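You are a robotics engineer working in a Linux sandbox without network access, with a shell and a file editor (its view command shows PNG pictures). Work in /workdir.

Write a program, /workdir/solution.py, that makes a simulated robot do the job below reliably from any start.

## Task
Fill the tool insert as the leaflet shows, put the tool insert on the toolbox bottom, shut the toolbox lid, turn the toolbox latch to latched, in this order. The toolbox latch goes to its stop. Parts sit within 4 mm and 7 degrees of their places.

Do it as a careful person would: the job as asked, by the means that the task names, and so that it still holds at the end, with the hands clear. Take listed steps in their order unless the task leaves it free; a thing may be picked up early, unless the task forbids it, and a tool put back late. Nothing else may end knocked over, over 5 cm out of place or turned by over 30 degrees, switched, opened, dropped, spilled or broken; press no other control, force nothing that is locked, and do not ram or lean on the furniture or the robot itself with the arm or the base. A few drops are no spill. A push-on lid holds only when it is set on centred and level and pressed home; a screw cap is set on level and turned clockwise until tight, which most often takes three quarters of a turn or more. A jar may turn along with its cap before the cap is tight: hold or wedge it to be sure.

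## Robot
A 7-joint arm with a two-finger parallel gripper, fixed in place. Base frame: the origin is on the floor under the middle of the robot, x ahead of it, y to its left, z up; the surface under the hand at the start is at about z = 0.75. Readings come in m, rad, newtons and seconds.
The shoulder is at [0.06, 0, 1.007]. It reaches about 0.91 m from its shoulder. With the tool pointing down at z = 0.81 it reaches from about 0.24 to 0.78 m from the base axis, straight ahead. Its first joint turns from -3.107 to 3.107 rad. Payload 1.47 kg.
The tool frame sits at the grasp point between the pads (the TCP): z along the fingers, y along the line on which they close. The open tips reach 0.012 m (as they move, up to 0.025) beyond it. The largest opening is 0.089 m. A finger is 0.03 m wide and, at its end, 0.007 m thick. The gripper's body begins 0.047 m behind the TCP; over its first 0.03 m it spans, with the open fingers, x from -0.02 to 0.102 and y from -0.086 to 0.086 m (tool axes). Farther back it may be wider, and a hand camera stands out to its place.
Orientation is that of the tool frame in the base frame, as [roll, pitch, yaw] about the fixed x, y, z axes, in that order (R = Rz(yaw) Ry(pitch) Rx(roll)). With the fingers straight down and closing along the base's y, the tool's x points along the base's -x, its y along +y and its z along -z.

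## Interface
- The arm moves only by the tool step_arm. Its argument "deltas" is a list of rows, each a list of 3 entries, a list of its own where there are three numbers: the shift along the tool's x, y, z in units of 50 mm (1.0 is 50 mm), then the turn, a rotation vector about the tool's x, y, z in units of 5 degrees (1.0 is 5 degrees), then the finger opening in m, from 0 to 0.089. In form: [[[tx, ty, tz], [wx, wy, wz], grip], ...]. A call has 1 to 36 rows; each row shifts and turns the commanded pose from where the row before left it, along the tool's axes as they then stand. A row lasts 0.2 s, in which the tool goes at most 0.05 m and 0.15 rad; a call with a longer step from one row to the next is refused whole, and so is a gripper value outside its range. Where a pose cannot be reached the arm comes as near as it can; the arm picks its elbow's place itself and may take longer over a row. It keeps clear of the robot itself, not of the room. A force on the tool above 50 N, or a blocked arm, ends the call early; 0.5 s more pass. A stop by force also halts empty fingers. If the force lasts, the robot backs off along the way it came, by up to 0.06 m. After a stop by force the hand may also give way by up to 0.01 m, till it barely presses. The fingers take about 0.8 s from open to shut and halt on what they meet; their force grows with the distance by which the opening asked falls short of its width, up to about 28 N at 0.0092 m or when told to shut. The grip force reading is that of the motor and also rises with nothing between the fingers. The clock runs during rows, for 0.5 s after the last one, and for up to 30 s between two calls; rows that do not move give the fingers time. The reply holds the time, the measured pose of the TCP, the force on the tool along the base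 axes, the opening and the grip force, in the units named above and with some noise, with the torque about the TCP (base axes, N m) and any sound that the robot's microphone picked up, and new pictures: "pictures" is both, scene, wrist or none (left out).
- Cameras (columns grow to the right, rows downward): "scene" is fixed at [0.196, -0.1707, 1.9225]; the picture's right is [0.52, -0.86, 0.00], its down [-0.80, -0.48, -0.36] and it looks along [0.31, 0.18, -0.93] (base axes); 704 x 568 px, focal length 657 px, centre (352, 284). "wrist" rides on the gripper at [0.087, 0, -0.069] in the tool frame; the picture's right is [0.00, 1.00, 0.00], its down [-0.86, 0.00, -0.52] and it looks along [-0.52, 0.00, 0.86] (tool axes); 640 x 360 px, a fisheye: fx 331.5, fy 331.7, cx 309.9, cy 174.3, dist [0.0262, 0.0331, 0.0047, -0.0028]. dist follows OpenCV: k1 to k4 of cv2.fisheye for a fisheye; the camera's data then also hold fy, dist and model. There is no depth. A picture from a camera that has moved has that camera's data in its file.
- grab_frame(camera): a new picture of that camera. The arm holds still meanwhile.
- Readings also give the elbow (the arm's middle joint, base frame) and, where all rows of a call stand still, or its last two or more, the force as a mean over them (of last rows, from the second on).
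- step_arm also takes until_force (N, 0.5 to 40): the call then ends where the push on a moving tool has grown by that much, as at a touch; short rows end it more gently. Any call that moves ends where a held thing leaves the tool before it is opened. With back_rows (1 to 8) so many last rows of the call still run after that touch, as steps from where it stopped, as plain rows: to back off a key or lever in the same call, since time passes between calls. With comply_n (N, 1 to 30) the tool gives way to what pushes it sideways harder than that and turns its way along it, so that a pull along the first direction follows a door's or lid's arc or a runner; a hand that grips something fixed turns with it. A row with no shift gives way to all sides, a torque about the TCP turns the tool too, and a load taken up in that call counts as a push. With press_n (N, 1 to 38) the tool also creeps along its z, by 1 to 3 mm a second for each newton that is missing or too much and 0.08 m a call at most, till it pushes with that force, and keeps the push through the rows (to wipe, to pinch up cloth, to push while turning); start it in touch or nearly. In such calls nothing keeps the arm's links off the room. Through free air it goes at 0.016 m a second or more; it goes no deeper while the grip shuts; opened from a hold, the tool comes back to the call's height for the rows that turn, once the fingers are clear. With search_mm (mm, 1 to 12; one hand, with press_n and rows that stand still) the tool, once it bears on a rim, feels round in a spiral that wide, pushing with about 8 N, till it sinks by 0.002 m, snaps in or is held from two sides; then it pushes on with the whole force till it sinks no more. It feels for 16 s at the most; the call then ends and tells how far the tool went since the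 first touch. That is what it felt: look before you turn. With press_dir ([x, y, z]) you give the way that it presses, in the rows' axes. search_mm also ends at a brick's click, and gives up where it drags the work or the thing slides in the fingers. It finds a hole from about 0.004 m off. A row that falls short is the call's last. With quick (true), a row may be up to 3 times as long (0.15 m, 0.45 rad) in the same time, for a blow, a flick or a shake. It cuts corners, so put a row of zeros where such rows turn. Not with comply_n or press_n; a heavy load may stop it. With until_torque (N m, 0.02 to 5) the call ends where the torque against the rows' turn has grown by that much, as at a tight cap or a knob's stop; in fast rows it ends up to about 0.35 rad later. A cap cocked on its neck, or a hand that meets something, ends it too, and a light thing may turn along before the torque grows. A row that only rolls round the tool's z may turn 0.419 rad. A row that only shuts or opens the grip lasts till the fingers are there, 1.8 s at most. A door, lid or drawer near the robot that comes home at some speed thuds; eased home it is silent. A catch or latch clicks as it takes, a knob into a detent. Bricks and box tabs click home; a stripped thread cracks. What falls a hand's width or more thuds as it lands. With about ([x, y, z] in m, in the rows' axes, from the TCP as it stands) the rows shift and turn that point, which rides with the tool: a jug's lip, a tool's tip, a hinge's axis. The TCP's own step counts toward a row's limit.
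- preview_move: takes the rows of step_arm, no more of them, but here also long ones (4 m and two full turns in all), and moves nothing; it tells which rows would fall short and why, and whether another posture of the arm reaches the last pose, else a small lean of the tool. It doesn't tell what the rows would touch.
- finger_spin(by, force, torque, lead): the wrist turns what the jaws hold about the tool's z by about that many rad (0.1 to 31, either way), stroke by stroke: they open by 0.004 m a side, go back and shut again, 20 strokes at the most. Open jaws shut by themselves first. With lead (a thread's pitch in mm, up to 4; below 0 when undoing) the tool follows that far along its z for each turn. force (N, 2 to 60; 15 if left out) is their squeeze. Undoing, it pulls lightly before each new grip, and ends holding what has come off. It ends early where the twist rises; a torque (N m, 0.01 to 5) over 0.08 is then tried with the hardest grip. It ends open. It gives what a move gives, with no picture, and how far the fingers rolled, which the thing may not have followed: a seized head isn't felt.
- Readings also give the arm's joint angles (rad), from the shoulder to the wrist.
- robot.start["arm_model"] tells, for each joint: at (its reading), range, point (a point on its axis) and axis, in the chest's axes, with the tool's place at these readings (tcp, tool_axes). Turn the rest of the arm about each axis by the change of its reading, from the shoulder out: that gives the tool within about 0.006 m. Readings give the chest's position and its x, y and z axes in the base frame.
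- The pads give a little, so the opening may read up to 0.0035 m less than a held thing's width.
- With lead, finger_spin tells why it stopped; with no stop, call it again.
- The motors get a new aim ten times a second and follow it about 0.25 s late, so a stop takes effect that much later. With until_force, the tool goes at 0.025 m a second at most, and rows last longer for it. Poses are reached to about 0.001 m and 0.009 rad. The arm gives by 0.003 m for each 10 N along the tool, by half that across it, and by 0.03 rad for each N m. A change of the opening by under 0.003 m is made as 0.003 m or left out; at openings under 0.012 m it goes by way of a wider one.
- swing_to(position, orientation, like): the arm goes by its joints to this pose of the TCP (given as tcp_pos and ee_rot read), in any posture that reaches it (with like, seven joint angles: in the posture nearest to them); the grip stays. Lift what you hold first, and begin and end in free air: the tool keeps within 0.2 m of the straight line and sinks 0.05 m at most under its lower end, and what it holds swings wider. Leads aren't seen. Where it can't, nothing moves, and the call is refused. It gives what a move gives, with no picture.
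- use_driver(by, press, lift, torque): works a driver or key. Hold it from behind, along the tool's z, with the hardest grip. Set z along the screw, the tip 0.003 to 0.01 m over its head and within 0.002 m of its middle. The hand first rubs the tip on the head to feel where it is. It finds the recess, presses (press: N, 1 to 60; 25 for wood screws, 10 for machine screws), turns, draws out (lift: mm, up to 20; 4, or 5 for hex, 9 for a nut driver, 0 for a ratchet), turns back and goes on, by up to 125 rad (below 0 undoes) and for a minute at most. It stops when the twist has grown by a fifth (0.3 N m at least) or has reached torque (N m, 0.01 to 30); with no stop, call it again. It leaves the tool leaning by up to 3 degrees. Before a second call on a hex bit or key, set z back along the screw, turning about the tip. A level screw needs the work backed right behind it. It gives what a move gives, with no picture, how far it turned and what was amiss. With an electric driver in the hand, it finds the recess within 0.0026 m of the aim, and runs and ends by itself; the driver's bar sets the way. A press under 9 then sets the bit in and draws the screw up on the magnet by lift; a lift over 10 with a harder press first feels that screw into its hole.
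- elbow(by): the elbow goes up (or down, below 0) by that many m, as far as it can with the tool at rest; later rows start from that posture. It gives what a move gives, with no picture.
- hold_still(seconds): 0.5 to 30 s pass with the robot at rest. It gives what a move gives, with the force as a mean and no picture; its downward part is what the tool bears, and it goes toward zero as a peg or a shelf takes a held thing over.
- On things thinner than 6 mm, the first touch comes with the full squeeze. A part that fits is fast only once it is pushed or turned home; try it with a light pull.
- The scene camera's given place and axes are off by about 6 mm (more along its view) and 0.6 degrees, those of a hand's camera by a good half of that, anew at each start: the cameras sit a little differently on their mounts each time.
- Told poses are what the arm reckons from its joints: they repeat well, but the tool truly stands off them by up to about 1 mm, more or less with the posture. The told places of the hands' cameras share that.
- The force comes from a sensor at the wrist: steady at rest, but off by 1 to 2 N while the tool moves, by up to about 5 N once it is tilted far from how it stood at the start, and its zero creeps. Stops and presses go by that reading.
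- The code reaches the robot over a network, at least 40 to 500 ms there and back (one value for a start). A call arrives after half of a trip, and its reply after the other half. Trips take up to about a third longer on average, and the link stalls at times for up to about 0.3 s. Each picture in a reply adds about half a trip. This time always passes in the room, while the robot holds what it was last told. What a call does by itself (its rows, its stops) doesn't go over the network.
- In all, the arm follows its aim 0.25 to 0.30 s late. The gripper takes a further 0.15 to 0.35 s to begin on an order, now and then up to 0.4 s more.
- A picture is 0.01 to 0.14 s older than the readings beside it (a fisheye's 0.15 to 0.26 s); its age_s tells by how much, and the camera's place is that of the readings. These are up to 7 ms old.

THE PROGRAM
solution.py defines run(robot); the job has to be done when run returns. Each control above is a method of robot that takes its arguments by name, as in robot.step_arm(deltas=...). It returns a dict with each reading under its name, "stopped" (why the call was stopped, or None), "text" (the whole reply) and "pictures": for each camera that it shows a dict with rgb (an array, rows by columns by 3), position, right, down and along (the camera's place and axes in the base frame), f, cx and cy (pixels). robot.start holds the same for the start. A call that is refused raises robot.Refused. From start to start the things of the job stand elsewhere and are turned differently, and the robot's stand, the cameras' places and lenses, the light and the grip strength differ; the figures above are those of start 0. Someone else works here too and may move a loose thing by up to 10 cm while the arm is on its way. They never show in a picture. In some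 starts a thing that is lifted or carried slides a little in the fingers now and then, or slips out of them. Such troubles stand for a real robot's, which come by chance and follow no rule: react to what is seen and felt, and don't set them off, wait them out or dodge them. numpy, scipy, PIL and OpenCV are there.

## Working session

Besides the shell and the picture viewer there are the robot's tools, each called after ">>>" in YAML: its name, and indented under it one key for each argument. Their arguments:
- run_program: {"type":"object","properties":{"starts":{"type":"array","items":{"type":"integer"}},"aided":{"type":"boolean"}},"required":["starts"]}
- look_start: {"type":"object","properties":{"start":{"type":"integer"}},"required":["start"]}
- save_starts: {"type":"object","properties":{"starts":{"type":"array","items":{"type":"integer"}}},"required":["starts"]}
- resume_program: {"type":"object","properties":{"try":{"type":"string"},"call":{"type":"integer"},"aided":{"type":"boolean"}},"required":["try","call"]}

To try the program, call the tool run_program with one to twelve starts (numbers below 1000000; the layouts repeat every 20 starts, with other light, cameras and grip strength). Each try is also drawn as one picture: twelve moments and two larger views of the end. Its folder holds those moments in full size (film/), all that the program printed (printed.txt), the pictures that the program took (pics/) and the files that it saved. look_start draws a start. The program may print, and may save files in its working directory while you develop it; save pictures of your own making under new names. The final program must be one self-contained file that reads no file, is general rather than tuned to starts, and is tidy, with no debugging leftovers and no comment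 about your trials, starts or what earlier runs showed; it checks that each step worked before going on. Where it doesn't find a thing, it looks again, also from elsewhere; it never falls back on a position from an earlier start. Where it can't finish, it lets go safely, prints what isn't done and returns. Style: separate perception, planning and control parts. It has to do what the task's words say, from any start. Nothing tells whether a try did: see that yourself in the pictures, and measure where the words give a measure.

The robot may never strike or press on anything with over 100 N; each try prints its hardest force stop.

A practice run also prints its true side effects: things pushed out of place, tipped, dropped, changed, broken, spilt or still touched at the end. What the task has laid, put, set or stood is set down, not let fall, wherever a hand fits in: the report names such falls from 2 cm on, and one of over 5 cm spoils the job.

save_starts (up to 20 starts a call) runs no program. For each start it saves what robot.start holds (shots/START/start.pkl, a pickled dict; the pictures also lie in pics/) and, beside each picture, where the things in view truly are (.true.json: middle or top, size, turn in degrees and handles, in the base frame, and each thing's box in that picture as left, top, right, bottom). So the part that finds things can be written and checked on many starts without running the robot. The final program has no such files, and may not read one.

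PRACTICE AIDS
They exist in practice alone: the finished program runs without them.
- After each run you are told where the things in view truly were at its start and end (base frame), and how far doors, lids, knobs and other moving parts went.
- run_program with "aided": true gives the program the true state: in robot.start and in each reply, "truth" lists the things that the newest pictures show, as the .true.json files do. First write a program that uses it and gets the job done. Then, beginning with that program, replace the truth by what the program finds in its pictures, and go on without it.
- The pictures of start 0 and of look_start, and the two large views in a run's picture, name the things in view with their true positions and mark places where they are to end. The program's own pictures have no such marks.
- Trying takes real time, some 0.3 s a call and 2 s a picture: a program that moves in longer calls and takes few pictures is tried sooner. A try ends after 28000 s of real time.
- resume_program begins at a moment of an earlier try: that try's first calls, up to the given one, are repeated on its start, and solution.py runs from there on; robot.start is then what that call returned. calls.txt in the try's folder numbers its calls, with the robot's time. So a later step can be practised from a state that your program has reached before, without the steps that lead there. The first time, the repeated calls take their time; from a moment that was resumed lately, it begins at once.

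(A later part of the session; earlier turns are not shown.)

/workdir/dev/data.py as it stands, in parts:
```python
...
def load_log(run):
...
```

```bash
cd /workdir; ls runs/028_start169 | head -20; cat dev/hooks.py; cat dev/env2.py; cat dev/see.py; cat dev/tr.py
```

```text
calls.txt
film
film.png
log.pkl
p.txt
pics
printed.txt
solution.py

# ---- dev hooks
np.set_printoptions(precision=1,suppress=True,linewidth=200)
JOB=[None]; QUIET=[0]
def _d(a,b,axes=None):
    axes=level_frame(a) if axes is None else axes
    return np.r_[(b[:3,3]-a[:3,3])@axes[:3,:3], turn_vector(b@inv(a))@axes[:3,:3]/DEG]
def _pk(known): return [(t.name,t is SHUT_TOOLBOX,p) for t,p in known]
_track=track
def track(thing,guess,views,leeway,reach=8.0,known=(),axes=None,least=0.5):
    import sys
    if QUIET[0]: return _track(thing,guess,views,leeway,reach,known,axes,least)
    who=sys._getframe(1).f_code.co_name
    keep=[]; global fit_outline; _f=fit_outline
    def spy(*a,**k):
        keep.append(_f(*a,**k)); return keep[-1]
    fit_outline=spy
    try: f=_track(thing,guess,views,leeway,reach,known,axes,least)
    finally: fit_outline=_f
    g=keep[0] if keep else None
    if views: LOG[-1].setdefault('fits',[]).append(dict(who=who,thing=thing.name,shut=thing is SHUT_TOOLBOX,guess=guess,pose=g and g.pose,support=g and g.support,strain=g and g.strain,colour=g and g.colour,ok=f is not None,leeway=leeway,axes=axes,views=[v.index for v in views],mount=views[0].camera.mount.copy(),gains=views[0].camera.gains,known=_pk(known)))
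    dbg('  fit',who[:7],thing.name[:10],'ok' if f else 'FAIL',*(() if g is None else (np.round(100*np.array(g.support)).astype(int),'c%.2f'%g.colour,'s%.1f'%g.strain,_d(guess,g.pose,axes))))
    return f
_detect=detect
def detect(thing,views,area,known):
    t=time.time(); QUIET[0]+=1
    try: f=_detect(thing,views,area,known)
    finally: QUIET[0]-=1
    LOG[-1].setdefault('detects',[]).append(dict(thing=thing.name,shut=thing is SHUT_TOOLBOX,pose=f and f.pose,area=area,views=[v.index for v in views],mount=views[0].camera.mount.copy(),gains=views[0].camera.gains,known=_pk(known)))
    dbg('  detect',thing.name[:10],*(['NONE'] if f is None else (np.round(100*np.array(f.support)).astype(int),'c%.2f'%f.colour,'s%.1f'%f.strain,f.pose[:3,3],'%d/%d'%(heading_of(f.pose)/DEG,rise_of(f.pose)/DEG))),'%.1fs'%(time.time()-t)); return f
_hex=hex_evidence
def hex_evidence(socket,pose,view):
    e=_hex(socket,pose,view); dbg('  hex',socket.name[:6],'%d/%d'%(heading_of(pose)/DEG,rise_of(pose)/DEG),'%.2f'%e); return e
_View=View
class View(_View):
    def __init__(s,picture,*a):
        _View.__init__(s,picture,*a); s.index=picture.get('index')
def _wrap(cls,name):
    f=getattr(cls,name)
    def g(self,*a,**k):
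        JOB[0]=self; tag(name+' '+' '.join(getattr(x,'name','') or getattr(getattr(x,'thing',None),'name','') for x in a))
        if name in('seat','fill_insert','stow_insert','shut_lid','turn_latch'):
            LOG[-1]['state']=dict(step=name,mount=self.camera.mount.copy(),gains=self.camera.gains,known=_pk(self.scene.known()),seated=[t.name for t in self.scene.seated],spots=self.scene.free_spots,opening=self.arm.opening)
        dbg('==',TAG[0],'@%d'%(len(LOG)-1), self.carried.name if self.carried else '')
        try: return f(self,*a,**k)
        except Setback as e:
            if not hasattr(e,'said'): e.said=1; dbg('!! SETBACK',e,'@%d'%(len(LOG)-1))
            raise
    setattr(cls,name,g)
for _n in ('find','take','put','back_off','put_aside','lead'): _wrap(Worker,_n)
for _n in ('survey','learn_camera_mount','take_stock','seat','fill_insert','stow_insert','shut_lid','turn_latch'): _wrap(Job,_n)
_tab=tab_is_covered
def tab_is_covered(pose,views):
    dbg('  tab',[colour_share(view,"lid",apply(pose,SHUT_TAB),()).mean().round(2) for view in views]); return _tab(pose,views)
exec(open('/workdir/dev/env.py').read())
THINGS={t.name:t for t in (*PARTS,INSERT,BOARD,LEAFLET,OPEN_TOOLBOX)}
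THINGS['toolbox']=OPEN_TOOLBOX
def thing_of(n,shut=False): return SHUT_TOOLBOX if shut else THINGS[n]
def fits_of(run):
    L=load_log(run)
    for e in L:
        for f in e.get('fits',[]):
            f['e']=e; f['L']=L; f['run']=run; yield f
def unpack(f):
    cam=Camera(); cam.mount=f['mount'].copy(); cam.gains=f['gains']
    return thing_of(f['thing'],f['shut']),[view(f['L'][i],cam) for i in f['views']],[(thing_of(n,s),p) for n,s,p in f['known']]

def planner_at(f):
    L=f['L']; sc=Scene()
    for n,s,p in f['known']: sc[thing_of(n,s)]=p
    th=thing_of(f['thing'],f['shut']); sc[th]=f['pose']
    st=[e['state'] for e in L[:f['e']['i']+1] if 'state' in e][-1]
    sc.seated={THINGS[n] for n in st['seated']}-{th}; sc.free_spots=st['spots']
    return Planner(Kinematics(L[0]['r']),sc),th
exec(open('/workdir/dev/env2.py').read())
# see.py RUN from to who [thing] : crops of the fits
run,a,b,who=sys.argv[1],int(sys.argv[2]),int(sys.argv[3]),sys.argv[4]; ims=[]
for f in fits_of(run):
    if a<=f['e']['i']<=b and f['who'].startswith(tuple(who.split(','))) and (len(sys.argv)<6 or f['thing'].startswith(sys.argv[5])):
        th,V,K=unpack(f); pose=f['pose'] if f['ok'] else f['guess']
        t=[t for t in f['e']['r'].get('truth',[]) if t['name']==NAMES.get(th,th.name)]
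        H=hand_of(f['e'])
        print(f['e']['i'],f['who'][:7],f['ok'],'est',apply(inv(H),pose[:3,3]).round(1),'rise %.0f'%(rise_of(pose)/DEG),*(('true',apply(inv(H),1000*np.array(t[0]['centre'])).round(1),'tilt',t[0]['tilt'],'yaw',t[0]['yaw']) if t and 'centre' in t[0] else ()),'gap %.1f'%(1000*f['e']['r']['finger_gap']))
        for v in V:
            sc=3 if th.is_socket else 2
            im=overlay(v,[(th,pose)],K,scale=sc,full=True); u=(v.project(pose[:3,3])*sc).astype(int)
            im=cv2.getRectSubPix(im,(380,380),tuple(map(float,u))) if th.is_socket else im[:,430:810] if f["who"][:3]!="loc" and th is not INSERT else cv2.resize(im,None,fx=.5,fy=.5)
            cv2.putText(im,str(f['e']['i']),(3,20),0,.7,(255,255,0),2); ims.append(im)
save('a',grid(ims,min(len(ims),5 if ims[0].shape[1]<400 else 3)))
exec(open('/workdir/dev/env2.py').read())
# tr.py RUN from to word : calls with the truth of a thing in the hand's frame
L=load_log(sys.argv[1])
for e in L[int(sys.argv[2]):int(sys.argv[3])+1]:
    r=e['r']
    if 'tcp_pos' not in r: continue
    H=hand_of(e); t=[t for t in r.get('truth',[]) if sys.argv[4] in t['name'] and 'centre' in t]
    print(e['i'],e['call'][:5],'t%.0f'%r['t'],H[:3,3].round(1),'p%.0f'%(np.arctan2(H[2,0],-H[2,2])/DEG),'F',r['wrist_force'],'g%.1f'%(1000*r['finger_gap']),'G',r['grasp_force'],'STOP' if r['stopped'] else '',r.get('heard') or '',*[(np.round(1000*np.array(x['centre'])),apply(inv(H),1000*np.array(x['centre'])).round(1),x.get('tilt',x.get('angle'))) for x in t[:1]])
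```

```bash
cd /workdir; grep -n "" runs/028_start169/p.txt | sed -n 1,400p | cut -c1-200 | tail -130 | head -80
```

```text
271:== seat green socket @152 
272:== find green socket @152 
273:   #153 swing 0  t 413.9 [563.3, -161.1, 880.9] F [0.0, 0.0, 0.2] g 26.4 0.0 q [-0.37, 0.27, 0.03, 1.97, 0.1, 0.88, -1.29]   
274:   #154 step_ 3  t 415.1 [563.2, -161.2, 880.7] F [-0.22, -0.12, 0.23] g 26.4 0.1 q [-0.37, 0.27, 0.03, 1.97, 0.1, 0.88, -1.29] PIC  
275:   #155 swing 0  t 418.9 [555.3, -184.1, 881.1] F [-0.5, 0.1, -0.1] g 26.4 0.1 q [-0.28, 0.27, -0.04, 1.97, -0.09, 0.88, 1.28]   
276:   #156 step_ 3  t 420.1 [555.2, -184.1, 881.1] F [-0.18, 0.1, 0.09] g 26.4 0.1 q [-0.29, 0.27, -0.04, 1.97, -0.09, 0.88, 1.28] PIC  
277:  fit locate green sock ok [80 82] c0.69 s0.3 [-0.4  0.8  0.3  0.   0.   0. ]
278:  hex green  117/90 0.00
279:  hex green  117/90 -0.02
280:  fit keep_up tool inser FAIL [27] c0.47 s0.0 [-1.5 -1.3  0.   0.   0.   1.5]
281:!! SETBACK the tool insert isn't where it was @156
282:== back_off  @156 
283:   #157 step_ 4  t 422.2 [555.2, -184.1, 881.1] F [-0.2, 0.11, 0.08] g 34.3 0.0 q [-0.29, 0.27, -0.04, 1.97, -0.09, 0.88, 1.28]   
284:== seat green socket @157 
285:== find green socket @157 
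286:   #158 swing 0  t 426.1 [552.5, -182.6, 870.3] F [-0.4, 0.2, 0.2] g 34.3 0.1 q [-0.39, 0.28, 0.0, 1.99, 0.11, 0.85, -1.33]   
287:   #159 swing 0  t 426.9 [553.5, -182.7, 843.6] F [-0.5, -0.2, 0.1] g 34.3 0.2 q [-0.39, 0.32, 0.01, 2.01, 0.12, 0.78, -1.34]   
288:   #160 step_ 3  t 428.1 [553.1, -182.7, 843.4] F [-0.36, 0.02, 0.03] g 34.3 0.1 q [-0.39, 0.32, 0.01, 2.01, 0.12, 0.78, -1.34] PIC  
289:   #161 swing 0  t 429.1 [553.6, -182.4, 870.3] F [-0.3, 0.0, 0.2] g 34.3 0.0 q [-0.39, 0.28, 0.01, 1.99, 0.11, 0.85, -1.33]   
290:   #162 swing 0  t 432.8 [556.6, -190.7, 881.3] F [-0.4, 0.0, 0.1] g 34.3 0.2 q [-0.31, 0.28, -0.03, 1.96, -0.1, 0.88, 1.29]   
291:   #163 step_ 3  t 434.1 [556.5, -190.7, 881.0] F [-0.33, 0.01, 0.13] g 34.3 0.0 q [-0.31, 0.28, -0.03, 1.96, -0.1, 0.88, 1.29] PIC  
292:  fit locate green sock ok [76 81] c0.62 s0.3 [-0.3  1.1 -0.   0.   0.   0. ]
293:  hex green  121/90 0.10
294:  hex green  121/90 -0.03
295:  fit keep_up tool inser FAIL [26] c0.53 s0.0 [-2.1  3.1  0.   0.   0.  -1.3]
296:!! SETBACK the tool insert isn't where it was @163
297:== back_off  @163 
298:   #164 step_ 4  t 436.2 [556.5, -190.7, 881.1] F [-0.31, 0.02, 0.1] g 42.4 0.0 q [-0.31, 0.28, -0.03, 1.96, -0.1, 0.88, 1.29]   
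299:== seat green socket @164 
300:== find green socket @164 
301:   #165 swing 0  t 440.0 [552.9, -182.2, 870.0] F [-0.1, 0.1, 0.0] g 42.4 0.1 q [-0.39, 0.28, 0.01, 1.99, 0.11, 0.85, -1.33]   
302:   #166 swing 0  t 440.9 [553.0, -182.4, 843.6] F [0.2, -0.1, 0.3] g 42.4 0.0 q [-0.39, 0.32, 0.01, 2.01, 0.12, 0.78, -1.34]   
303:   #167 step_ 3  t 442.1 [552.5, -182.2, 843.3] F [-0.18, -0.03, 0.22] g 42.4 0.1 q [-0.39, 0.32, 0.01, 2.01, 0.12, 0.78, -1.34] PIC  
304:   #168 swing 0  t 443.2 [552.9, -182.4, 869.7] F [-0.3, 0.2, 0.2] g 42.4 0.1 q [-0.39, 0.28, 0.01, 1.99, 0.11, 0.85, -1.33]   
305:   #169 swing 0  t 446.9 [557.0, -190.7, 881.7] F [-0.2, 0.1, 0.1] g 42.4 0.1 q [-0.3, 0.28, -0.04, 1.95, -0.1, 0.89, 1.28]   
306:   #170 step_ 3  t 448.1 [557.0, -190.7, 881.6] F [-0.1, -0.04, 0.06] g 42.4 0.1 q [-0.3, 0.28, -0.04, 1.95, -0.1, 0.89, 1.28] PIC  
307:  fit locate green sock ok [77 77] c0.60 s0.3 [-0.7  0.7  0.1  0.   0.   0. ]
308:  hex green  124/90 0.10
309:  hex green  124/90 -0.05
310:  fit keep_up tool inser FAIL [26] c0.59 s0.0 [-2.2  3.3  0.   0.   0.  -1.1]
311:!! SETBACK the tool insert isn't where it was @170
312:== back_off  @170 
313:   #171 step_ 4  t 450.4 [557.0, -190.7, 881.6] F [-0.13, -0.06, 0.07] g 50.4 0.1 q [-0.3, 0.28, -0.04, 1.95, -0.1, 0.89, 1.28]   
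314:== seat green socket @171 
315:== find green socket @171 
316:   #172 swing 0  t 454.3 [553.0, -182.1, 870.1] F [0.2, 0.1, 0.4] g 50.4 0.2 q [-0.43, 0.28, 0.05, 1.99, 0.09, 0.85, -1.32]   
317:   #173 swing 0  t 455.2 [553.2, -182.5, 843.0] F [0.2, 0.1, 0.2] g 50.4 0.0 q [-0.43, 0.32, 0.05, 2.01, 0.1, 0.78, -1.33]   
318:   #174 step_ 3  t 456.4 [552.8, -182.5, 843.1] F [-0.16, 0.06, 0.17] g 50.4 0.0 q [-0.43, 0.32, 0.05, 2.01, 0.1, 0.78, -1.32] PIC  
319:   #175 swing 0  t 457.4 [552.5, -183.1, 869.3] F [-0.2, 0.1, -0.1] g 50.4 0.0 q [-0.43, 0.28, 0.04, 1.99, 0.09, 0.85, -1.32]   
320:   #176 swing 0  t 461.9 [560.5, -173.6, 869.9] F [-0.3, -0.1, 0.0] g 50.4 0.1 q [-0.3, 0.33, -0.01, 1.9, -0.1, 0.95, 2.02]   
321:   #177 swing 0  t 462.8 [560.3, -173.6, 842.4] F [-0.1, -0.3, 0.3] g 50.4 0.0 q [-0.29, 0.37, -0.02, 1.93, -0.1, 0.88, 2.02]   
322:   #178 step_ 3  t 464.0 [560.2, -173.8, 843.2] F [-0.14, -0.02, 0.18] g 50.4 0.0 q [-0.29, 0.37, -0.02, 1.93, -0.1, 0.88, 2.02] PIC  
323:  fit locate green sock ok [77 76] c0.65 s0.1 [-0.2  0.1  0.4  0.   0.   0. ]
324:  hex green  128/90 0.08
325:  hex green  128/90 0.04
326:  fit keep_up tool inser FAIL [24] c0.49 s0.0 [-0.8  0.1 -0.   0.   0.   1.3]
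327:!! SETBACK the tool insert isn't where it was @178
328:== back_off  @178 
329:   #179 step_ 4  t 466.1 [560.2, -173.8, 843.1] F [-0.13, -0.04, 0.18] g 58.3 0.0 q [-0.29, 0.37, -0.02, 1.93, -0.1, 0.88, 2.02]   
330:   #180 step_ 4 {'until_force': 10} t 467.5 [560.2, -173.4, 861.8] F [-0.3, -0.2, -0.2] g 58.3 0.1 q [-0.29, 0.34, -0.02, 1.91, -0.09, 0.92, 2.02]   
331:== seat green socket @180 
332:== find green socket @180 
333:   #181 swing 0  t 468.4 [560.5, -174.1, 870.1] F [-0.1, -0.1, 0.2] g 58.3 0.1 q [-0.29, 0.33, -0.02, 1.9, -0.09, 0.95, 2.01]   
334:   #182 swing 0  t 472.9 [553.2, -182.5, 869.8] F [-0.3, 0.2, 0.3] g 58.3 0.1 q [-0.41, 0.28, 0.02, 1.99, 0.11, 0.85, -1.33]   
335:   #183 swing 0  t 473.9 [552.9, -182.7, 843.8] F [-0.6, 0.0, 0.3] g 58.3 0.0 q [-0.4, 0.32, 0.02, 2.01, 0.1, 0.79, -1.33]   
336:   #184 step_ 3  t 475.1 [552.8, -182.7, 844.0] F [-0.19, 0.0, 0.1] g 58.3 0.1 q [-0.4, 0.32, 0.02, 2.01, 0.1, 0.79, -1.33] PIC  
337:   #185 swing 0  t 476.2 [553.8, -183.3, 870.4] F [0.5, 0.2, 0.4] g 58.3 0.0 q [-0.4, 0.28, 0.02, 1.99, 0.1, 0.85, -1.32]   
338:   #186 swing 0  t 480.7 [560.5, -173.0, 869.9] F [-0.3, -0.2, 0.1] g 58.3 0.1 q [-0.32, 0.33, 0.01, 1.91, -0.1, 0.94, 2.02]   
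339:   #187 swing 0  t 481.6 [560.1, -173.6, 843.7] F [-0.4, -0.1, -0.1] g 58.3 0.0 q [-0.31, 0.36, 0.01, 1.93, -0.11, 0.88, 2.03]   
340:   #188 step_ 3  t 482.7 [560.4, -173.8, 844.0] F [-0.25, -0.12, 0.11] g 58.3 0.0 q [-0.32, 0.36, 0.01, 1.93, -0.11, 0.88, 2.03] PIC  
341:  fit locate green sock ok [71 80] c0.66 s0.2 [ 0.1 -0.  -0.4  0.   0.   0. ]
342:  hex green  130/90 0.08
343:  hex green  130/90 0.07
344:  fit keep_up tool inser FAIL [24] c0.50 s0.0 [-0.5  4.8  0.   0.   0.  -1. ]
345:!! SETBACK the tool insert isn't where it was @188
346:== back_off  @188 
347:   #189 step_ 4  t 484.9 [560.4, -173.8, 844.0] F [-0.24, -0.12, 0.12] g 66.5 0.1 q [-0.32, 0.36, 0.01, 1.93, -0.11, 0.88, 2.03]   
348:   #190 step_ 4 {'until_force': 10} t 486.3 [560.5, -173.6, 859.8] F [-0.3, -0.2, -0.4] g 66.5 0.1 q [-0.31, 0.34, 0.01, 1.92, -0.1, 0.92, 2.02]   
349:== seat green socket @190 
350:== find green socket @190 
```

```bash
cd /workdir; grep -n "" runs/028_start169/p.txt | sed -n 225,272p | cut -c1-150; python dev/tr.py 028_start169 125 157 insert
```

```text
225:  fit locate red socket ok [81 79] c0.63 s0.5 [ 0.3 -0.3  0.5  0.   0.   0. ]
226:  fit locate pink socke ok [83 82] c0.52 s0.3 [-0.2  1.3  1.4  0.   0.   0. ]
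227:  fit locate purple soc ok [83 77] c0.75 s0.5 [-0.2  0.3  0.1  0.   0.   0. ]
228:  fit locate white sock ok [87 86] c0.74 s0.4 [-0.9  0.2  1.1  0.   0.   0. ]
229:  hex green  17/90 0.04
230:  hex green  17/90 0.06
231:== take green socket  @128 
232:   #129 step_ 4  t 357.8 [747.7, -136.0, 847.9] F [-0.32, 0.05, 0.17] g 24.0 0.0 q [-0.14, 0.96, -0.05, 0.96, -0.04, 1.2, 1.26]   
233:   #130 swing 0  t 360.6 [757.1, -138.9, 864.0] F [-0.2, 0.0, 0.4] g 24.0 0.0 q [-0.21, 1.08, 0.05, 0.68, -0.04, 1.38, -0.49]   
234:   #131 step_ 3  t 361.8 [757.0, -139.0, 864.0] F [-0.08, -0.01, 0.25] g 24.0 0.1 q [-0.21, 1.08, 0.05, 0.68, -0.04, 1.38, -0.49] PIC  
235:  fit keep_up green sock ok [78] c0.27 s0.0 [-0.9 -0.2  0.   0.   0.   0. ]
236:   #132 step_ 12 {'until_force': 5} t 364.9 [756.3, -139.3, 818.5] F [-0.1, -0.1, 0.2] g 24.0 0.0 q [-0.22, 1.09, 0.04, 0.79, -0.04, 1.26, -0.49] 
237:   #133 step_ 3  t 366.1 [756.2, -139.3, 818.5] F [-0.12, -0.06, 0.16] g 24.0 0.0 q [-0.22, 1.09, 0.04, 0.79, -0.04, 1.26, -0.49] PIC  
238:  fit keep_up green sock ok [88] c0.17 s0.0 [-0.1  0.3 -0.   0.   0.   0. ]
239:   #134 step_ 17 {'until_force': 5} t 370.1 [756.2, -139.3, 792.6] F [-0.3, 0.1, -0.1] g 24.0 0.0 q [-0.22, 1.12, 0.04, 0.82, -0.04, 1.21, -0.49] 
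240:   #135 step_ 4  t 371.9 [756.2, -139.3, 792.7] F [-0.36, -0.01, 0.36] g 13.9 23.1 q [-0.22, 1.11, 0.04, 0.82, -0.04, 1.21, -0.49]   
241:   #136 step_ 3  t 373.1 [756.2, -139.3, 792.7] F [-0.28, -0.04, 0.54] g 13.9 23.1 q [-0.22, 1.11, 0.04, 0.82, -0.04, 1.21, -0.49] PIC  
242:  fit track_i green sock ok [73] c0.77 s0.0 [-0.1  1.  -0.  -0.3 -0.  -1.2]
243:   #137 step_ 13  t 376.4 [756.2, -139.0, 863.3] F [-0.3, -0.2, -0.3] g 13.9 22.8 q [-0.22, 1.08, 0.04, 0.69, -0.04, 1.37, -0.49]   
244:== put  @137 green socket
245:   #138 swing 0  t 377.4 [756.2, -140.7, 869.2] F [-0.3, -0.1, -0.4] g 13.9 22.9 q [-0.22, 1.09, 0.04, 0.65, -0.04, 1.4, -0.49]   
246:   #139 swing 0  t 380.0 [556.9, -180.8, 869.2] F [-0.2, 0.0, -0.3] g 13.9 22.6 q [-0.34, 0.3, -0.0, 1.95, -0.0, 0.89, 1.14]   
247:   #140 swing 0  t 380.8 [557.4, -181.0, 857.6] F [-0.2, 0.1, -0.2] g 13.9 23.0 q [-0.35, 0.32, -0.0, 1.96, 0.0, 0.85, 1.13]   
248:   #141 step_ 3  t 382.0 [557.4, -181.1, 858.0] F [-0.24, -0.04, -0.02] g 13.9 22.7 q [-0.35, 0.32, -0.0, 1.96, 0.0, 0.85, 1.13] PIC  
249:  fit track_i green sock ok [82] c0.58 s0.0 [ 0.3 -0.3  1.1 -0.   0.8  0.3]
250:  fit fit_amo green sock ok [84] c0.60 s0.0 [ 0.1 -0.2  0.2  0.1  1.9  0.2]
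251:  fit keep_up tool inser ok [88] c0.91 s0.0 [-0.4 -0.2  0.   0.  -0.   0. ]
252:   #142 step_ 12 {'until_force': 5} t 385.4 [556.1, -181.9, 813.4] F [-0.4, -0.1, 0.1] g 13.9 22.5 q [-0.35, 0.4, -0.0, 1.99, 0.01, 0.75, 1.11]   
253:   #143 step_ 3  t 386.6 [556.2, -181.9, 813.7] F [-0.33, -0.11, 0.02] g 13.9 22.8 q [-0.35, 0.4, -0.0, 1.99, 0.01, 0.75, 1.11] PIC  
254:  fit track_i green sock ok [77] c0.47 s0.0 [-0.  -0.   0.  -0.1 -0.3  0.1]
255:  fit fit_amo green sock ok [72] c0.67 s0.0 [-0.1 -0.2 -0.2  0.2 -0.7  0.1]
256:  fit keep_up tool inser ok [78] c0.81 s0.0 [-0.1 -0.2  0.   0.  -0.   0.1]
257:   #144 step_ 9 {'until_force': 5} t 389.5 [556.3, -181.0, 800.9] F [-0.3, -0.2, -0.2] g 13.9 22.8 q [-0.35, 0.42, -0.0, 2.0, 0.01, 0.72, 1.11]   
258:   #145 step_ 27 {'until_force': 3.5} t 392.5 [556.8, -181.1, 797.2] F [-0.4, -0.2, 0.6] g 13.9 23.2 q [-0.35, 0.43, -0.0, 2.0, 0.01, 0.71, 1.11] 
259:   #146 step_ 3  t 393.6 [556.8, -181.1, 797.2] F [-0.28, -0.16, 0.45] g 13.9 22.7 q [-0.35, 0.43, -0.0, 2.0, 0.01, 0.71, 1.11] PIC  
260:  fit track_i green sock ok [75] c0.72 s0.0 [-0.   0.1  0.1  0.2 -0.3 -0.1]
261:  fit fit_amo green sock ok [68] c0.79 s0.0 [ 0.   0.1  0.1  0.2  0.1 -0.2]
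262:   #147 step_ 5 {'press_n': 8, 'search_mm': 3, 'press_dir': [0.006999942833473391, 0.0035925578418417956, 0.9999690466851866]} t 401.5 [557.1, -18
263:   #148 step_ 4  t 403.1 [557.1, -185.4, 788.7] F [-0.31, 0.05, 0.37] g 18.4 0.1 q [-0.35, 0.44, -0.01, 2.0, 0.02, 0.68, 1.1]   
264:   #149 step_ 13  t 406.3 [556.5, -181.6, 858.4] F [-0.5, 0.3, 0.1] g 18.4 0.1 q [-0.34, 0.32, -0.02, 1.96, 0.02, 0.86, 1.11]   
265:   #150 step_ 3  t 407.5 [556.6, -181.3, 858.3] F [-0.36, 0.01, 0.04] g 18.4 0.1 q [-0.33, 0.32, -0.02, 1.96, 0.02, 0.86, 1.11] PIC  
266:  fit keep_up tool inser FAIL [33] c0.49 s0.0 [-1.9 -1.8 -0.   0.   0.   1.6]
267:!! SETBACK the tool insert isn't where it was @150
268:== back_off  @150 
269:   #151 step_ 4  t 409.4 [556.6, -181.3, 858.3] F [-0.36, -0.01, 0.07] g 26.4 0.0 q [-0.33, 0.32, -0.02, 1.96, 0.02, 0.86, 1.11]   
270:   #152 step_ 2 {'until_force': 10} t 410.4 [556.6, -181.6, 864.4] F [-0.5, 0.0, 0.0] g 26.4 0.2 q [-0.33, 0.31, -0.02, 1.96, 0.02, 0.87, 1.11]   
271:== seat green socket @152 
272:== find green socket @152 
125 swing t348 [ 745.3 -146.5  847.8] p5 F [-0.2, 0.1, 0.4] g18.7 G 0.1   (array([580., -99., 782.]), array([ -52.2, -165.5,   61.7]), 0)
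126 step_ t349 [ 745.3 -146.4  847.7] p5 F [-0.3, -0.1, 0.0] g18.7 G 0.1   (array([580., -99., 782.]), array([ -52.4, -165.5,   61.2]), 0)
127 swing t353 [ 747.7 -136.   847.9] p5 F [-0.2, -0.1, 0.1] g18.7 G 0.2   (array([580., -99., 782.]), array([-66.6, 160.5,  60.3]), 0)
128 step_ t354 [ 747.7 -136.   847.9] p5 F [-0.5, 0.0, 0.3] g18.7 G 0.1   (array([580., -99., 782.]), array([-66.9, 160.4,  60.3]), 0)
129 step_ t358 [ 747.7 -136.   847.9] p5 F [-0.5, 0.1, 0.3] g24.0 G 0.0   (array([580., -99., 782.]), array([-66.9, 160.4,  60.3]), 0)
130 swing t361 [ 757.1 -138.9  864. ] p0 F [-0.2, 0.0, 0.4] g24.0 G 0.0   (array([580., -99., 782.]), array([-156.7,  -91.9,   81.6]), 0)
131 step_ t362 [ 757. -139.  864.] p0 F [-0.3, 0.1, 0.2] g24.0 G 0.1   (array([580., -99., 782.]), array([-156.8,  -91.7,   81.5]), 0)
132 step_ t365 [ 756.3 -139.3  818.5] p0 F [-0.1, -0.1, 0.2] g24.0 G 0.0   (array([580., -99., 782.]), array([-156. ,  -91.8,   36. ]), 0)
133 step_ t366 [ 756.2 -139.3  818.5] p0 F [-0.1, 0.0, 0.2] g24.0 G 0.0   (array([580., -99., 782.]), array([-155.9,  -91.7,   36.2]), 0)
134 step_ t370 [ 756.2 -139.3  792.6] p-0 F [-0.3, 0.1, -0.1] g24.0 G 0.0   (array([580., -99., 782.]), array([-155.8,  -91.7,   10.6]), 0)
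135 step_ t372 [ 756.2 -139.3  792.7] p0 F [-0.3, 0.1, 0.4] g13.9 G 23.1   (array([580., -99., 782.]), array([-155.8,  -91.7,   10.2]), 0)
136 step_ t373 [ 756.2 -139.3  792.7] p0 F [-0.2, 0.1, 0.5] g13.9 G 23.1   (array([580., -99., 782.]), array([-155.8,  -91.7,   10.4]), 0)
137 step_ t376 [ 756.2 -139.   863.3] p0 F [-0.3, -0.2, -0.3] g13.9 G 22.8   (array([580., -99., 782.]), array([-156. ,  -91.5,   80.8]), 0)
138 swing t377 [ 756.2 -140.7  869.2] p-0 F [-0.3, -0.1, -0.4] g13.9 G 22.9   (array([580., -99., 782.]), array([-155.4,  -93. ,   87.2]), 0)
139 swing t380 [ 556.9 -180.8  869.2] p0 F [-0.2, 0.0, -0.3] g13.9 G 22.6   (array([580., -99., 782.]), array([-79.8, -30.4,  86.8]), 0)
140 swing t381 [ 557.4 -181.   857.6] p0 F [-0.2, 0.1, -0.2] g13.9 G 23.0   (array([580., -99., 782.]), array([-79.9, -29.4,  75.5]), 0)
141 step_ t382 [ 557.4 -181.1  858. ] p0 F [-0.4, -0.1, -0.2] g13.9 G 22.7   (array([580., -99., 782.]), array([-80. , -29.3,  76. ]), 0)
142 step_ t385 [ 556.1 -181.9  813.4] p-0 F [-0.4, -0.1, 0.1] g13.9 G 22.5   (array([580., -99., 782.]), array([-79.9, -31.8,  32.1]), 0)
143 step_ t387 [ 556.2 -181.9  813.7] p-0 F [-0.4, -0.1, 0.0] g13.9 G 22.8   (array([580., -99., 782.]), array([-80. , -31.7,  32.4]), 0)
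144 step_ t390 [ 556.3 -181.   800.9] p-0 F [-0.3, -0.2, -0.2] g13.9 G 22.8   (array([580., -99., 782.]), array([-79.2, -31.5,  19.6]), 0)
145 step_ t392 [ 556.8 -181.1  797.2] p-0 F [-0.4, -0.2, 0.6] g13.9 G 23.2 STOP  (array([580., -99., 782.]), array([-79.3, -31. ,  15.9]), 0)
146 step_ t394 [ 556.8 -181.1  797.2] p-0 F [-0.3, -0.1, 0.2] g13.9 G 22.7   (array([580., -99., 782.]), array([-79.3, -31. ,  15.9]), 0)
147 step_ t402 [ 557.1 -185.4  788.7] p-0 F [-0.6, 0.1, 0.7] g14.4 G 22.5 STOP  (array([587., -96., 782.]), array([-86. , -38.4,   7.3]), 0)
148 step_ t403 [ 557.1 -185.4  788.7] p-0 F [-0.5, 0.1, 0.1] g18.4 G 0.1   (array([587., -96., 782.]), array([-86. , -38.4,   7.3]), 0)
149 step_ t406 [ 556.5 -181.6  858.4] p-0 F [-0.5, 0.3, 0.1] g18.4 G 0.1   (array([587., -96., 782.]), array([-81.8, -38.2,  77.1]), 0)
150 step_ t408 [ 556.6 -181.3  858.3] p-0 F [-0.4, -0.2, 0.1] g18.4 G 0.1   (array([587., -96., 782.]), array([-81.5, -38.1,  77. ]), 0)
151 step_ t409 [ 556.6 -181.3  858.3] p-0 F [-0.2, -0.2, -0.2] g26.4 G 0.0   (array([587., -96., 782.]), array([-81.5, -38.1,  77. ]), 0)
152 step_ t410 [ 556.6 -181.6  864.4] p-0 F [-0.5, 0.0, 0.0] g26.4 G 0.2   (array([587., -96., 782.]), array([-81.8, -37.9,  83.1]), 0)
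153 swing t414 [ 563.3 -161.1  880.9] p5 F [0.0, 0.0, 0.2] g26.4 G 0.0   (array([587., -96., 782.]), array([ 56.2, -22.7, 104.4]), 0)
154 step_ t415 [ 563.2 -161.2  880.7] p5 F [-0.2, 0.0, 0.2] g26.4 G 0.1   (array([587., -96., 782.]), array([ 56.3, -22.8, 104.2]), 0)
155 swing t419 [ 555.3 -184.1  881.1] p5 F [-0.5, 0.1, -0.1] g26.4 G 0.1   (array([587., -96., 782.]), array([-96. , -33.2,  91. ]), 0)
156 step_ t420 [ 555.2 -184.1  881.1] p5 F [-0.3, 0.2, 0.2] g26.4 G 0.1   (array([587., -96., 782.]), array([-95.9, -33.5,  91. ]), 0)
157 step_ t422 [ 555.2 -184.1  881.1] p5 F [-0.2, 0.1, -0.1] g34.3 G 0.0   (array([587., -96., 782.]), array([-95.9, -33.5,  91. ]), 0)
```

```bash
cd /workdir; grep -v '^   #' runs/028_start178/p.txt | grep -n "" | sed -n '/seat pink/,$p' | cut -c1-130 | head -150
```

```text
157:== seat pink socket @190 
158:== find pink socket @190 
159:  fit locate pink socke ok [78 86] c0.38 s0.7 [ 0.7 -0.3  1.8  0.   0.   0. ]
160:  fit locate purple soc ok [83 79] c0.60 s0.0 [-0.2  0.2  0.8  0.   0.   0. ]
161:  fit locate white sock ok [76 78] c0.77 s1.4 [-0.2 -1.1  0.6  0.   0.   0. ]
162:  hex pink s -68/89 0.44
163:  hex pink s -68/89 0.45
164:== take pink socket  @194 
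165:  fit keep_up pink socke ok [76] c0.51 s0.0 [-0.2  0.3  0.   0.   0.   0. ]
166:  fit keep_up pink socke ok [73] c0.50 s0.0 [-0.  -0.2 -0.   0.   0.   0. ]
167:  fit track_i pink socke ok [84] c0.47 s0.0 [ 0.1  0.6 -0.2  0.3  0.6 -0.1]
168:== put  @203 pink socket
169:!! SETBACK the pink socket slipped out of the fingers @204
170:== back_off  @204 
171:== seat pink socket @206 
172:== find pink socket @206 
173:  fit locate pink socke FAIL [33 31] c0.42 s0.5 [-0.4  0.3 -2.8  0.   0.   0. ]
174:  detect pink socke [79 78] c0.88 s1.0 [ 585.7 -122.5  767.3] 69/1 4.7s
175:  fit locate pink socke ok [60 88] c0.70 s0.4 [-0.5 -0.1 -1.  -0.   0.8 -1. ]
176:  fit locate white sock ok [91 84] c0.24 s0.7 [0.2 0.9 1.  0.  0.  0. ]
177:  hex pink s 68/1 0.09
178:  hex pink s -111/-1 -0.02
179:  fit keep_up tool inser ok [74] c0.82 s0.0 [ 0.4  0.9  0.   0.   0.  -0.1]
180:== take green socket  @216 
181:  fit keep_up green sock ok [75] c0.67 s0.0 [ 0.1 -0.8 -0.   0.   0.   0. ]
182:  fit keep_up green sock ok [76] c0.75 s0.0 [ 0.6 -0.2  0.   0.   0.   0. ]
183:!! SETBACK the hand was stopped on its way @222
184:== back_off  @222 
185:== seat pink socket @224 
186:== find pink socket @224 
187:  fit locate pink socke ok [58 90] c0.66 s0.3 [-0.  -0.7  0.4 -0.  -0.3 -0.4]
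188:  fit locate green sock ok [63 71] c0.64 s0.4 [-0.  -0.3  0.   0.   0.   0. ]
189:  detect green sock [80 66] c0.54 s0.2 [ 565.3 -121.1  760.5] -107/8 5.2s
190:  fit locate white sock ok [85 79] c0.24 s0.6 [-0.8  0.3  1.   0.   0.   0. ]
191:  hex pink s 68/1 0.06
192:  hex pink s -111/-1 -0.04
193:  fit keep_up tool inser ok [73] c0.72 s0.0 [-1.6 -0.2  0.   0.   0.  -0.1]
194:== take pink socket  @230 
195:  fit keep_up pink socke ok [77] c0.59 s0.0 [-0.6 -0.6  0.  -0.   0.  -0.2]
196:  fit keep_up pink socke ok [73] c0.58 s0.0 [-2.2 -0.1  0.   0.   0.   0.4]
197:!! SETBACK the hand was stopped on its way @236
198:== back_off  @236 
199:== seat pink socket @238 
200:== find pink socket @238 
201:  fit locate pink socke ok [59 90] c0.64 s0.8 [ 0.1  0.4  0.   0.   0.7 -1. ]
202:  fit locate green sock ok [51 53] c0.76 s0.3 [ 0.9 -0.7  0.3  0.  -6.5  1.5]
203:  detect green sock [63 70] c0.68 s0.3 [ 562.7 -126.7  766.7] -36/90 6.2s
204:  fit locate white sock ok [95 90] c0.18 s0.6 [-0.3  1.4  1.1  0.   0.   0. ]
205:  detect white sock [62 80] c0.62 s0.2 [689.4 -73.4 771.5] -165/-90 4.4s
206:  hex pink s -112/0 -0.09
207:  fit keep_up tool inser ok [71] c0.77 s0.0 [-1.1 -0.   0.  -0.   0.  -0.1]
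208:== take green socket  @245 
209:  fit keep_up green sock ok [89] c0.30 s0.0 [-0.4 -0.3 -0.   0.   0.   0. ]
210:  fit keep_up green sock ok [80] c0.64 s0.0 [-0.1 -0.1  0.   0.   0.   0. ]
211:!! SETBACK the fingers didn't get hold of the green socket @252
212:== back_off  @252 
213:== seat pink socket @254 
214:== find pink socket @254 
215:  fit locate pink socke ok [63 54] c0.71 s0.1 [-0.2  0.4 -1.1  0.  -0.2  0.6]
216:  detect pink socke NONE 5.5s
217:  fit locate green sock ok [74 68] c0.68 s0.4 [ 0.7  1.1 -0.2  0.   0.   0. ]
218:  detect green sock [74 70] c0.68 s0.4 [ 562.4 -125.6  766.5] -124/90 5.1s
219:  fit locate white sock ok [74 85] c0.22 s0.8 [ 0.6 -0.3  1.   0.   0.   0. ]
220:  hex pink s -111/0 0.03
221:  hex pink s 68/0 -0.05
222:  fit keep_up tool inser ok [78] c0.68 s0.0 [-1.1 -1.2  0.   0.   0.   0.3]
223:== take green socket  @260 
224:  fit keep_up green sock ok [91] c0.57 s0.0 [0.8 0.2 0.  0.  0.  0. ]
225:  fit keep_up green sock ok [85] c0.76 s0.0 [-0.   0.3  0.   0.   0.   0. ]
226:!! SETBACK the fingers didn't get hold of the green socket @269
227:== back_off  @269 
228:== seat pink socket @271 
229:== find pink socket @271 
230:  fit locate pink socke FAIL [67 46] c0.74 s0.2 [-0.6 -0.4  0.  -0.   1.4 -0.6]
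231:  detect pink socke NONE 5.3s
232:  fit locate pink socke ok [69] c0.76 s0.0 [ 0.9 -0.2 -0.  -0.   0.   7.6]
233:  detect pink socke NONE 2.2s
234:  fit locate pink socke FAIL [43] c0.65 s0.0 [-1.8 -0.3 -0.   0.  -0.   2. ]
235:  detect pink socke NONE 5.7s
236:  fit locate pink socke ok [68] c1.00 s0.0 [ 0.5 -0.1  0.  -0.   0.  -5.8]
237:  detect pink socke NONE 1.5s
238:  fit locate pink socke ok [59 65] c0.61 s0.7 [  0.8  -0.   -1.6   0.1   5.6 -15.5]
239:  detect pink socke [81 80] c0.84 s0.3 [ 581.5 -120.8  763. ] 70/2 5.5s
240:  fit locate green sock ok [64 80] c0.70 s0.3 [ 0.3  0.2 -0.2  0.   0.   0. ]
241:  detect green sock [65 76] c0.71 s0.3 [ 562.1 -125.8  766.3] -140/90 5.1s
242:  fit locate white sock FAIL
243:  detect white sock NONE 3.7s
244:  fit keep_up tool inser ok [87] c0.80 s0.0 [-0.3  0.5 -0.  -0.   0.  -0. ]
245:== take green socket  @291 
246:  fit keep_up green sock ok [77] c0.72 s0.0 [-0.   0.3 -0.   0.   0.   0. ]
247:  fit keep_up green sock ok [79] c0.74 s0.0 [ 0.1 -0.9 -0.   0.   0.   0. ]
248:  fit track_i green sock ok [85] c0.79 s0.0 [-0.3  0.9 -0.1 -0.3  0.1 -0.7]
249:== put  @300 green socket
250:  fit track_i green sock ok [72] c0.73 s0.0 [ 0.3 -0.2  0.1  0.2  1.   0.1]
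251:  fit fit_amo green sock ok [69] c0.72 s0.0 [-0.2 -0.1 -0.2  0.2 -0.6  0.1]
252:  fit track_i green sock ok [75] c0.70 s0.0 [ 0.2  0.3  0.5  0.   0.8 -0.3]
253:  fit fit_amo green sock ok [76] c0.70 s0.0 [ 0.2  0.3  0.1  0.   0.7 -0.3]
254:== seat pink socket @308 
255:== find pink socket @308 
256:  fit locate pink socke ok [80 88] c0.63 s0.2 [-0.   0.2  0.7  0.   0.9 -1.8]
257:  fit locate white sock ok [86 79] c0.21 s0.7 [ 0.1 -0.   1.1  0.   0.   0. ]
258:  hex pink s 68/1 -0.11
259:  hex pink s -111/-1 -0.04
260:  fit keep_up tool inser ok [74] c0.79 s0.0 [ 0.6  0.5  0.   0.   0.  -0.3]
261:!! SETBACK the fingers have no room @315
262:== back_off  @315 
263:== seat pink socket @317 
264:== find pink socket @317 
265:  fit locate pink socke ok [65 60] c0.72 s0.4 [-0.1 -0.   0.4 -0.   1.3  0.6]
266:  detect pink socke NONE 5.1s
267:  fit locate white sock ok [76 83] c0.25 s0.6 [ 0.3 -0.   1.   0.   0.   0. ]
268:  hex pink s -110/-2 -0.02
269:  hex pink s 69/2 -0.09
270:  fit keep_up tool inser ok [76] c0.73 s0.0 [-0.4 -1.4 -0.   0.   0.   0.3]
271:== take pink socket  @323 
272:  fit keep_up pink socke ok [61] c0.97 s0.0 [ 0.2 -0.1 -0.  -0.  -0.  -0.9]
273:  fit keep_up pink socke FAIL [48] c0.91 s0.0 [ 0.2  1.9  0.   0.  -0.  -0. ]
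274:!! SETBACK the pink socket isn't where it was @330
275:== back_off  @330 
276:== seat pink socket @332 
277:== find pink socket @332 
278:  fit locate pink socke ok [67 63] c0.88 s0.3 [ 0.  -0.1  0.2 -0.   1.1  0.4]
279:  detect pink socke [91 86] c0.67 s0.3 [ 576.  -118.   763.8] 68/2 4.4s
280:  hex pink s 68/2 -0.13
281:  hex pink s -111/-2 -0.08
282:  fit keep_up tool inser FAIL [38] c0.65 s0.0 [-1.5 -1.2  0.   0.   0.  -0.3]
283:!! SETBACK the tool insert isn't where it was @338
284:== back_off  @338 
285:== seat pink socket @340 
286:== find pink socket @340 
287:  fit locate pink socke ok [70 57] c0.81 s0.1 [ 1.   0.2  0.3 -0.   0.5  0.1]
288:  detect pink socke [87 78] c0.68 s0.2 [ 575.8 -118.   763.7] 67/1 4.7s
289:  hex pink s 67/1 -0.13
290:  hex pink s -112/-1 -0.06
291:  fit keep_up tool inser FAIL [37] c0.52 s0.0 [-0.2 -1.1 -0.   0.   0.  -0.4]
292:!! SETBACK the tool insert isn't where it was @347
293:== back_off  @347 
294:== seat pink socket @349 
295:== find pink socket @349 
296:  fit locate pink socke ok [71 80] c0.87 s0.2 [0.2 0.6 0.3 0.  4.7 0.8]
297:  hex pink s -111/-6 -0.02
298:  fit keep_up tool inser FAIL [33] c0.52 s0.0 [ 0.  -0.2  0.  -0.  -0.  -0.4]
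299:!! SETBACK the tool insert isn't where it was @357
300:== back_off  @357 
301:== seat pink socket @359 
302:== find pink socket @359 
303:  fit locate pink socke ok [67 84] c0.80 s0.2 [ 0.2 -0.1 -0.4  0.  -0.6 -0.3]
304:  hex pink s -111/-5 -0.01
305:  fit keep_up tool inser FAIL [37] c0.44 s0.0 [ 0.3 -0.3 -0.   0.   0.  -0.4]
306:!! SETBACK the tool insert isn't where it was @365
```

```bash
cd /workdir; python dev/tr.py 028_start169 140 150 green; python dev/see.py 028_start169 141 150 track_i,keep_up; python - <<'E'
exec(open('/workdir/dev/env2.py').read())
L=load_log('028_start169')
print(L[147]['r']['text'][:900]); print(L[145]['r']['text'][:600])
E
```

```text
140 swing t381 [ 557.4 -181.   857.6] p0 F [-0.2, 0.1, -0.2] g13.9 G 23.0   (array([ 557., -173.,  836.]), array([-8.1, -0.2, 21.6]), 0)
141 step_ t382 [ 557.4 -181.1  858. ] p0 F [-0.4, -0.1, -0.2] g13.9 G 22.7   (array([ 557., -173.,  837.]), array([-8.2, -0.2, 21. ]), 0)
142 step_ t385 [ 556.1 -181.9  813.4] p-0 F [-0.4, -0.1, 0.1] g13.9 G 22.5   (array([ 555., -174.,  792.]), array([-7.8,  0.4, 21.5]), 0)
143 step_ t387 [ 556.2 -181.9  813.7] p-0 F [-0.4, -0.1, 0.0] g13.9 G 22.8   (array([ 555., -174.,  793.]), array([-7.8,  0.5, 20.8]), 0)
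144 step_ t390 [ 556.3 -181.   800.9] p-0 F [-0.3, -0.2, -0.2] g13.9 G 22.8   (array([ 555., -173.,  780.]), array([-7.9,  0.6, 21. ]), 0)
145 step_ t392 [ 556.8 -181.1  797.2] p-0 F [-0.4, -0.2, 0.6] g13.9 G 23.2 STOP  (array([ 556., -173.,  776.]), array([-8. ,  0.1, 21.3]), 0)
146 step_ t394 [ 556.8 -181.1  797.2] p-0 F [-0.3, -0.1, 0.2] g13.9 G 22.7   (array([ 556., -173.,  776.]), array([-8. ,  0.1, 21.3]), 0)
147 step_ t402 [ 557.1 -185.4  788.7] p-0 F [-0.6, 0.1, 0.7] g14.4 G 22.5 STOP  (array([ 556., -177.,  768.]), array([-8.4,  0.5, 20.7]), 1)
148 step_ t403 [ 557.1 -185.4  788.7] p-0 F [-0.5, 0.1, 0.1] g18.4 G 0.1   (array([ 557., -177.,  766.]), array([-8.3, -0.5, 22.7]), 0)
149 step_ t406 [ 556.5 -181.6  858.4] p-0 F [-0.5, 0.3, 0.1] g18.4 G 0.1   (array([ 557., -177.,  766.]), array([-4.1, -0.3, 92.4]), 0)
150 step_ t408 [ 556.6 -181.3  858.3] p-0 F [-0.4, -0.2, 0.1] g18.4 G 0.1   (array([ 557., -177.,  766.]), array([-3.8, -0.2, 92.3]), 0)
141 track_i True est [-9.6  0.7 22.3] rise 89 true [-8.2 -0.2 21. ] tilt 0 yaw 166.0 gap 13.9
141 keep_up True est [-80.3 -29.3 104.5] rise 0 true [-80.  -29.3  76. ] tilt 0 yaw -84.0 gap 13.9
143 track_i True est [-9.6  0.7 22.3] rise 90 true [-7.8  0.5 20.8] tilt 0 yaw 167.0 gap 13.9
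143 keep_up True est [-80.1 -31.6  60.9] rise 0 true [-80.  -31.7  32.4] tilt 0 yaw -84.0 gap 13.9
146 track_i True est [-9.6  0.8 22.4] rise 90 true [-8.   0.1 21.3] tilt 0 yaw 167.0 gap 13.9
150 keep_up False est [-79.4 -30.7 105.4] rise 0 true [-81.5 -38.1  77. ] tilt 0 yaw -82.0 gap 18.4
t: 401.5
tcp_pos: [0.5571, -0.1854, 0.7887]
ee_rot: [-3.13, 0.002, -1.473]
wrist_force: [-0.6, 0.1, 0.7]
mean force: [-1.33, 0.17, 7.08]
moment: [-0.04, -0.04, -0.01]
finger_gap: 0.0144
grasp_force: 22.5
joint angles: [-0.346, 0.445, -0.014, 2.002, 0.019, 0.684, 1.1]
elbow: [0.2232, -0.06, 1.249]
joints allow a turn about the tool's z of: [2.618, -4.887]
the tool went since the first touch: [0.0001, -0.0042, -0.0082]
chest position: [-0.0, 0.0, 1.0071]
chest axes: [[1.0, 0.0, 0.0], [0.0, 1.0, 0.0], [0.0, 0.0, 1.0]]
stopped in row 5: it sank and bears again, or is held from two sides; the commanded pose is now the measured one
t: 392.5
tcp_pos: [0.5568, -0.1811, 0.7972]
ee_rot: [-3.138, 0.007, -1.473]
wrist_force: [-0.4, -0.2, 0.6]
moment: [0.0, -0.08, 0.01]
finger_gap: 0.0139
grasp_force: 23.2
joint angles: [-0.347, 0.428, -0.005, 1.998, 0.014, 0.714, 1.11]
elbow: [0.2191, -0.0581, 1.252]
joints allow a turn about the tool's z of: [2.618, -4.887]
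chest position: [-0.0, 0.0, 1.0071]
chest axes: [[1.0, 0.0, 0.0], [0.0, 1.0, 0.0], [0.0, 0.0, 1.0]]
stopped in row 12: the force on the tool changed by as much as was asked; the commanded pose now lies on the row's line, as far along as the tool got
```

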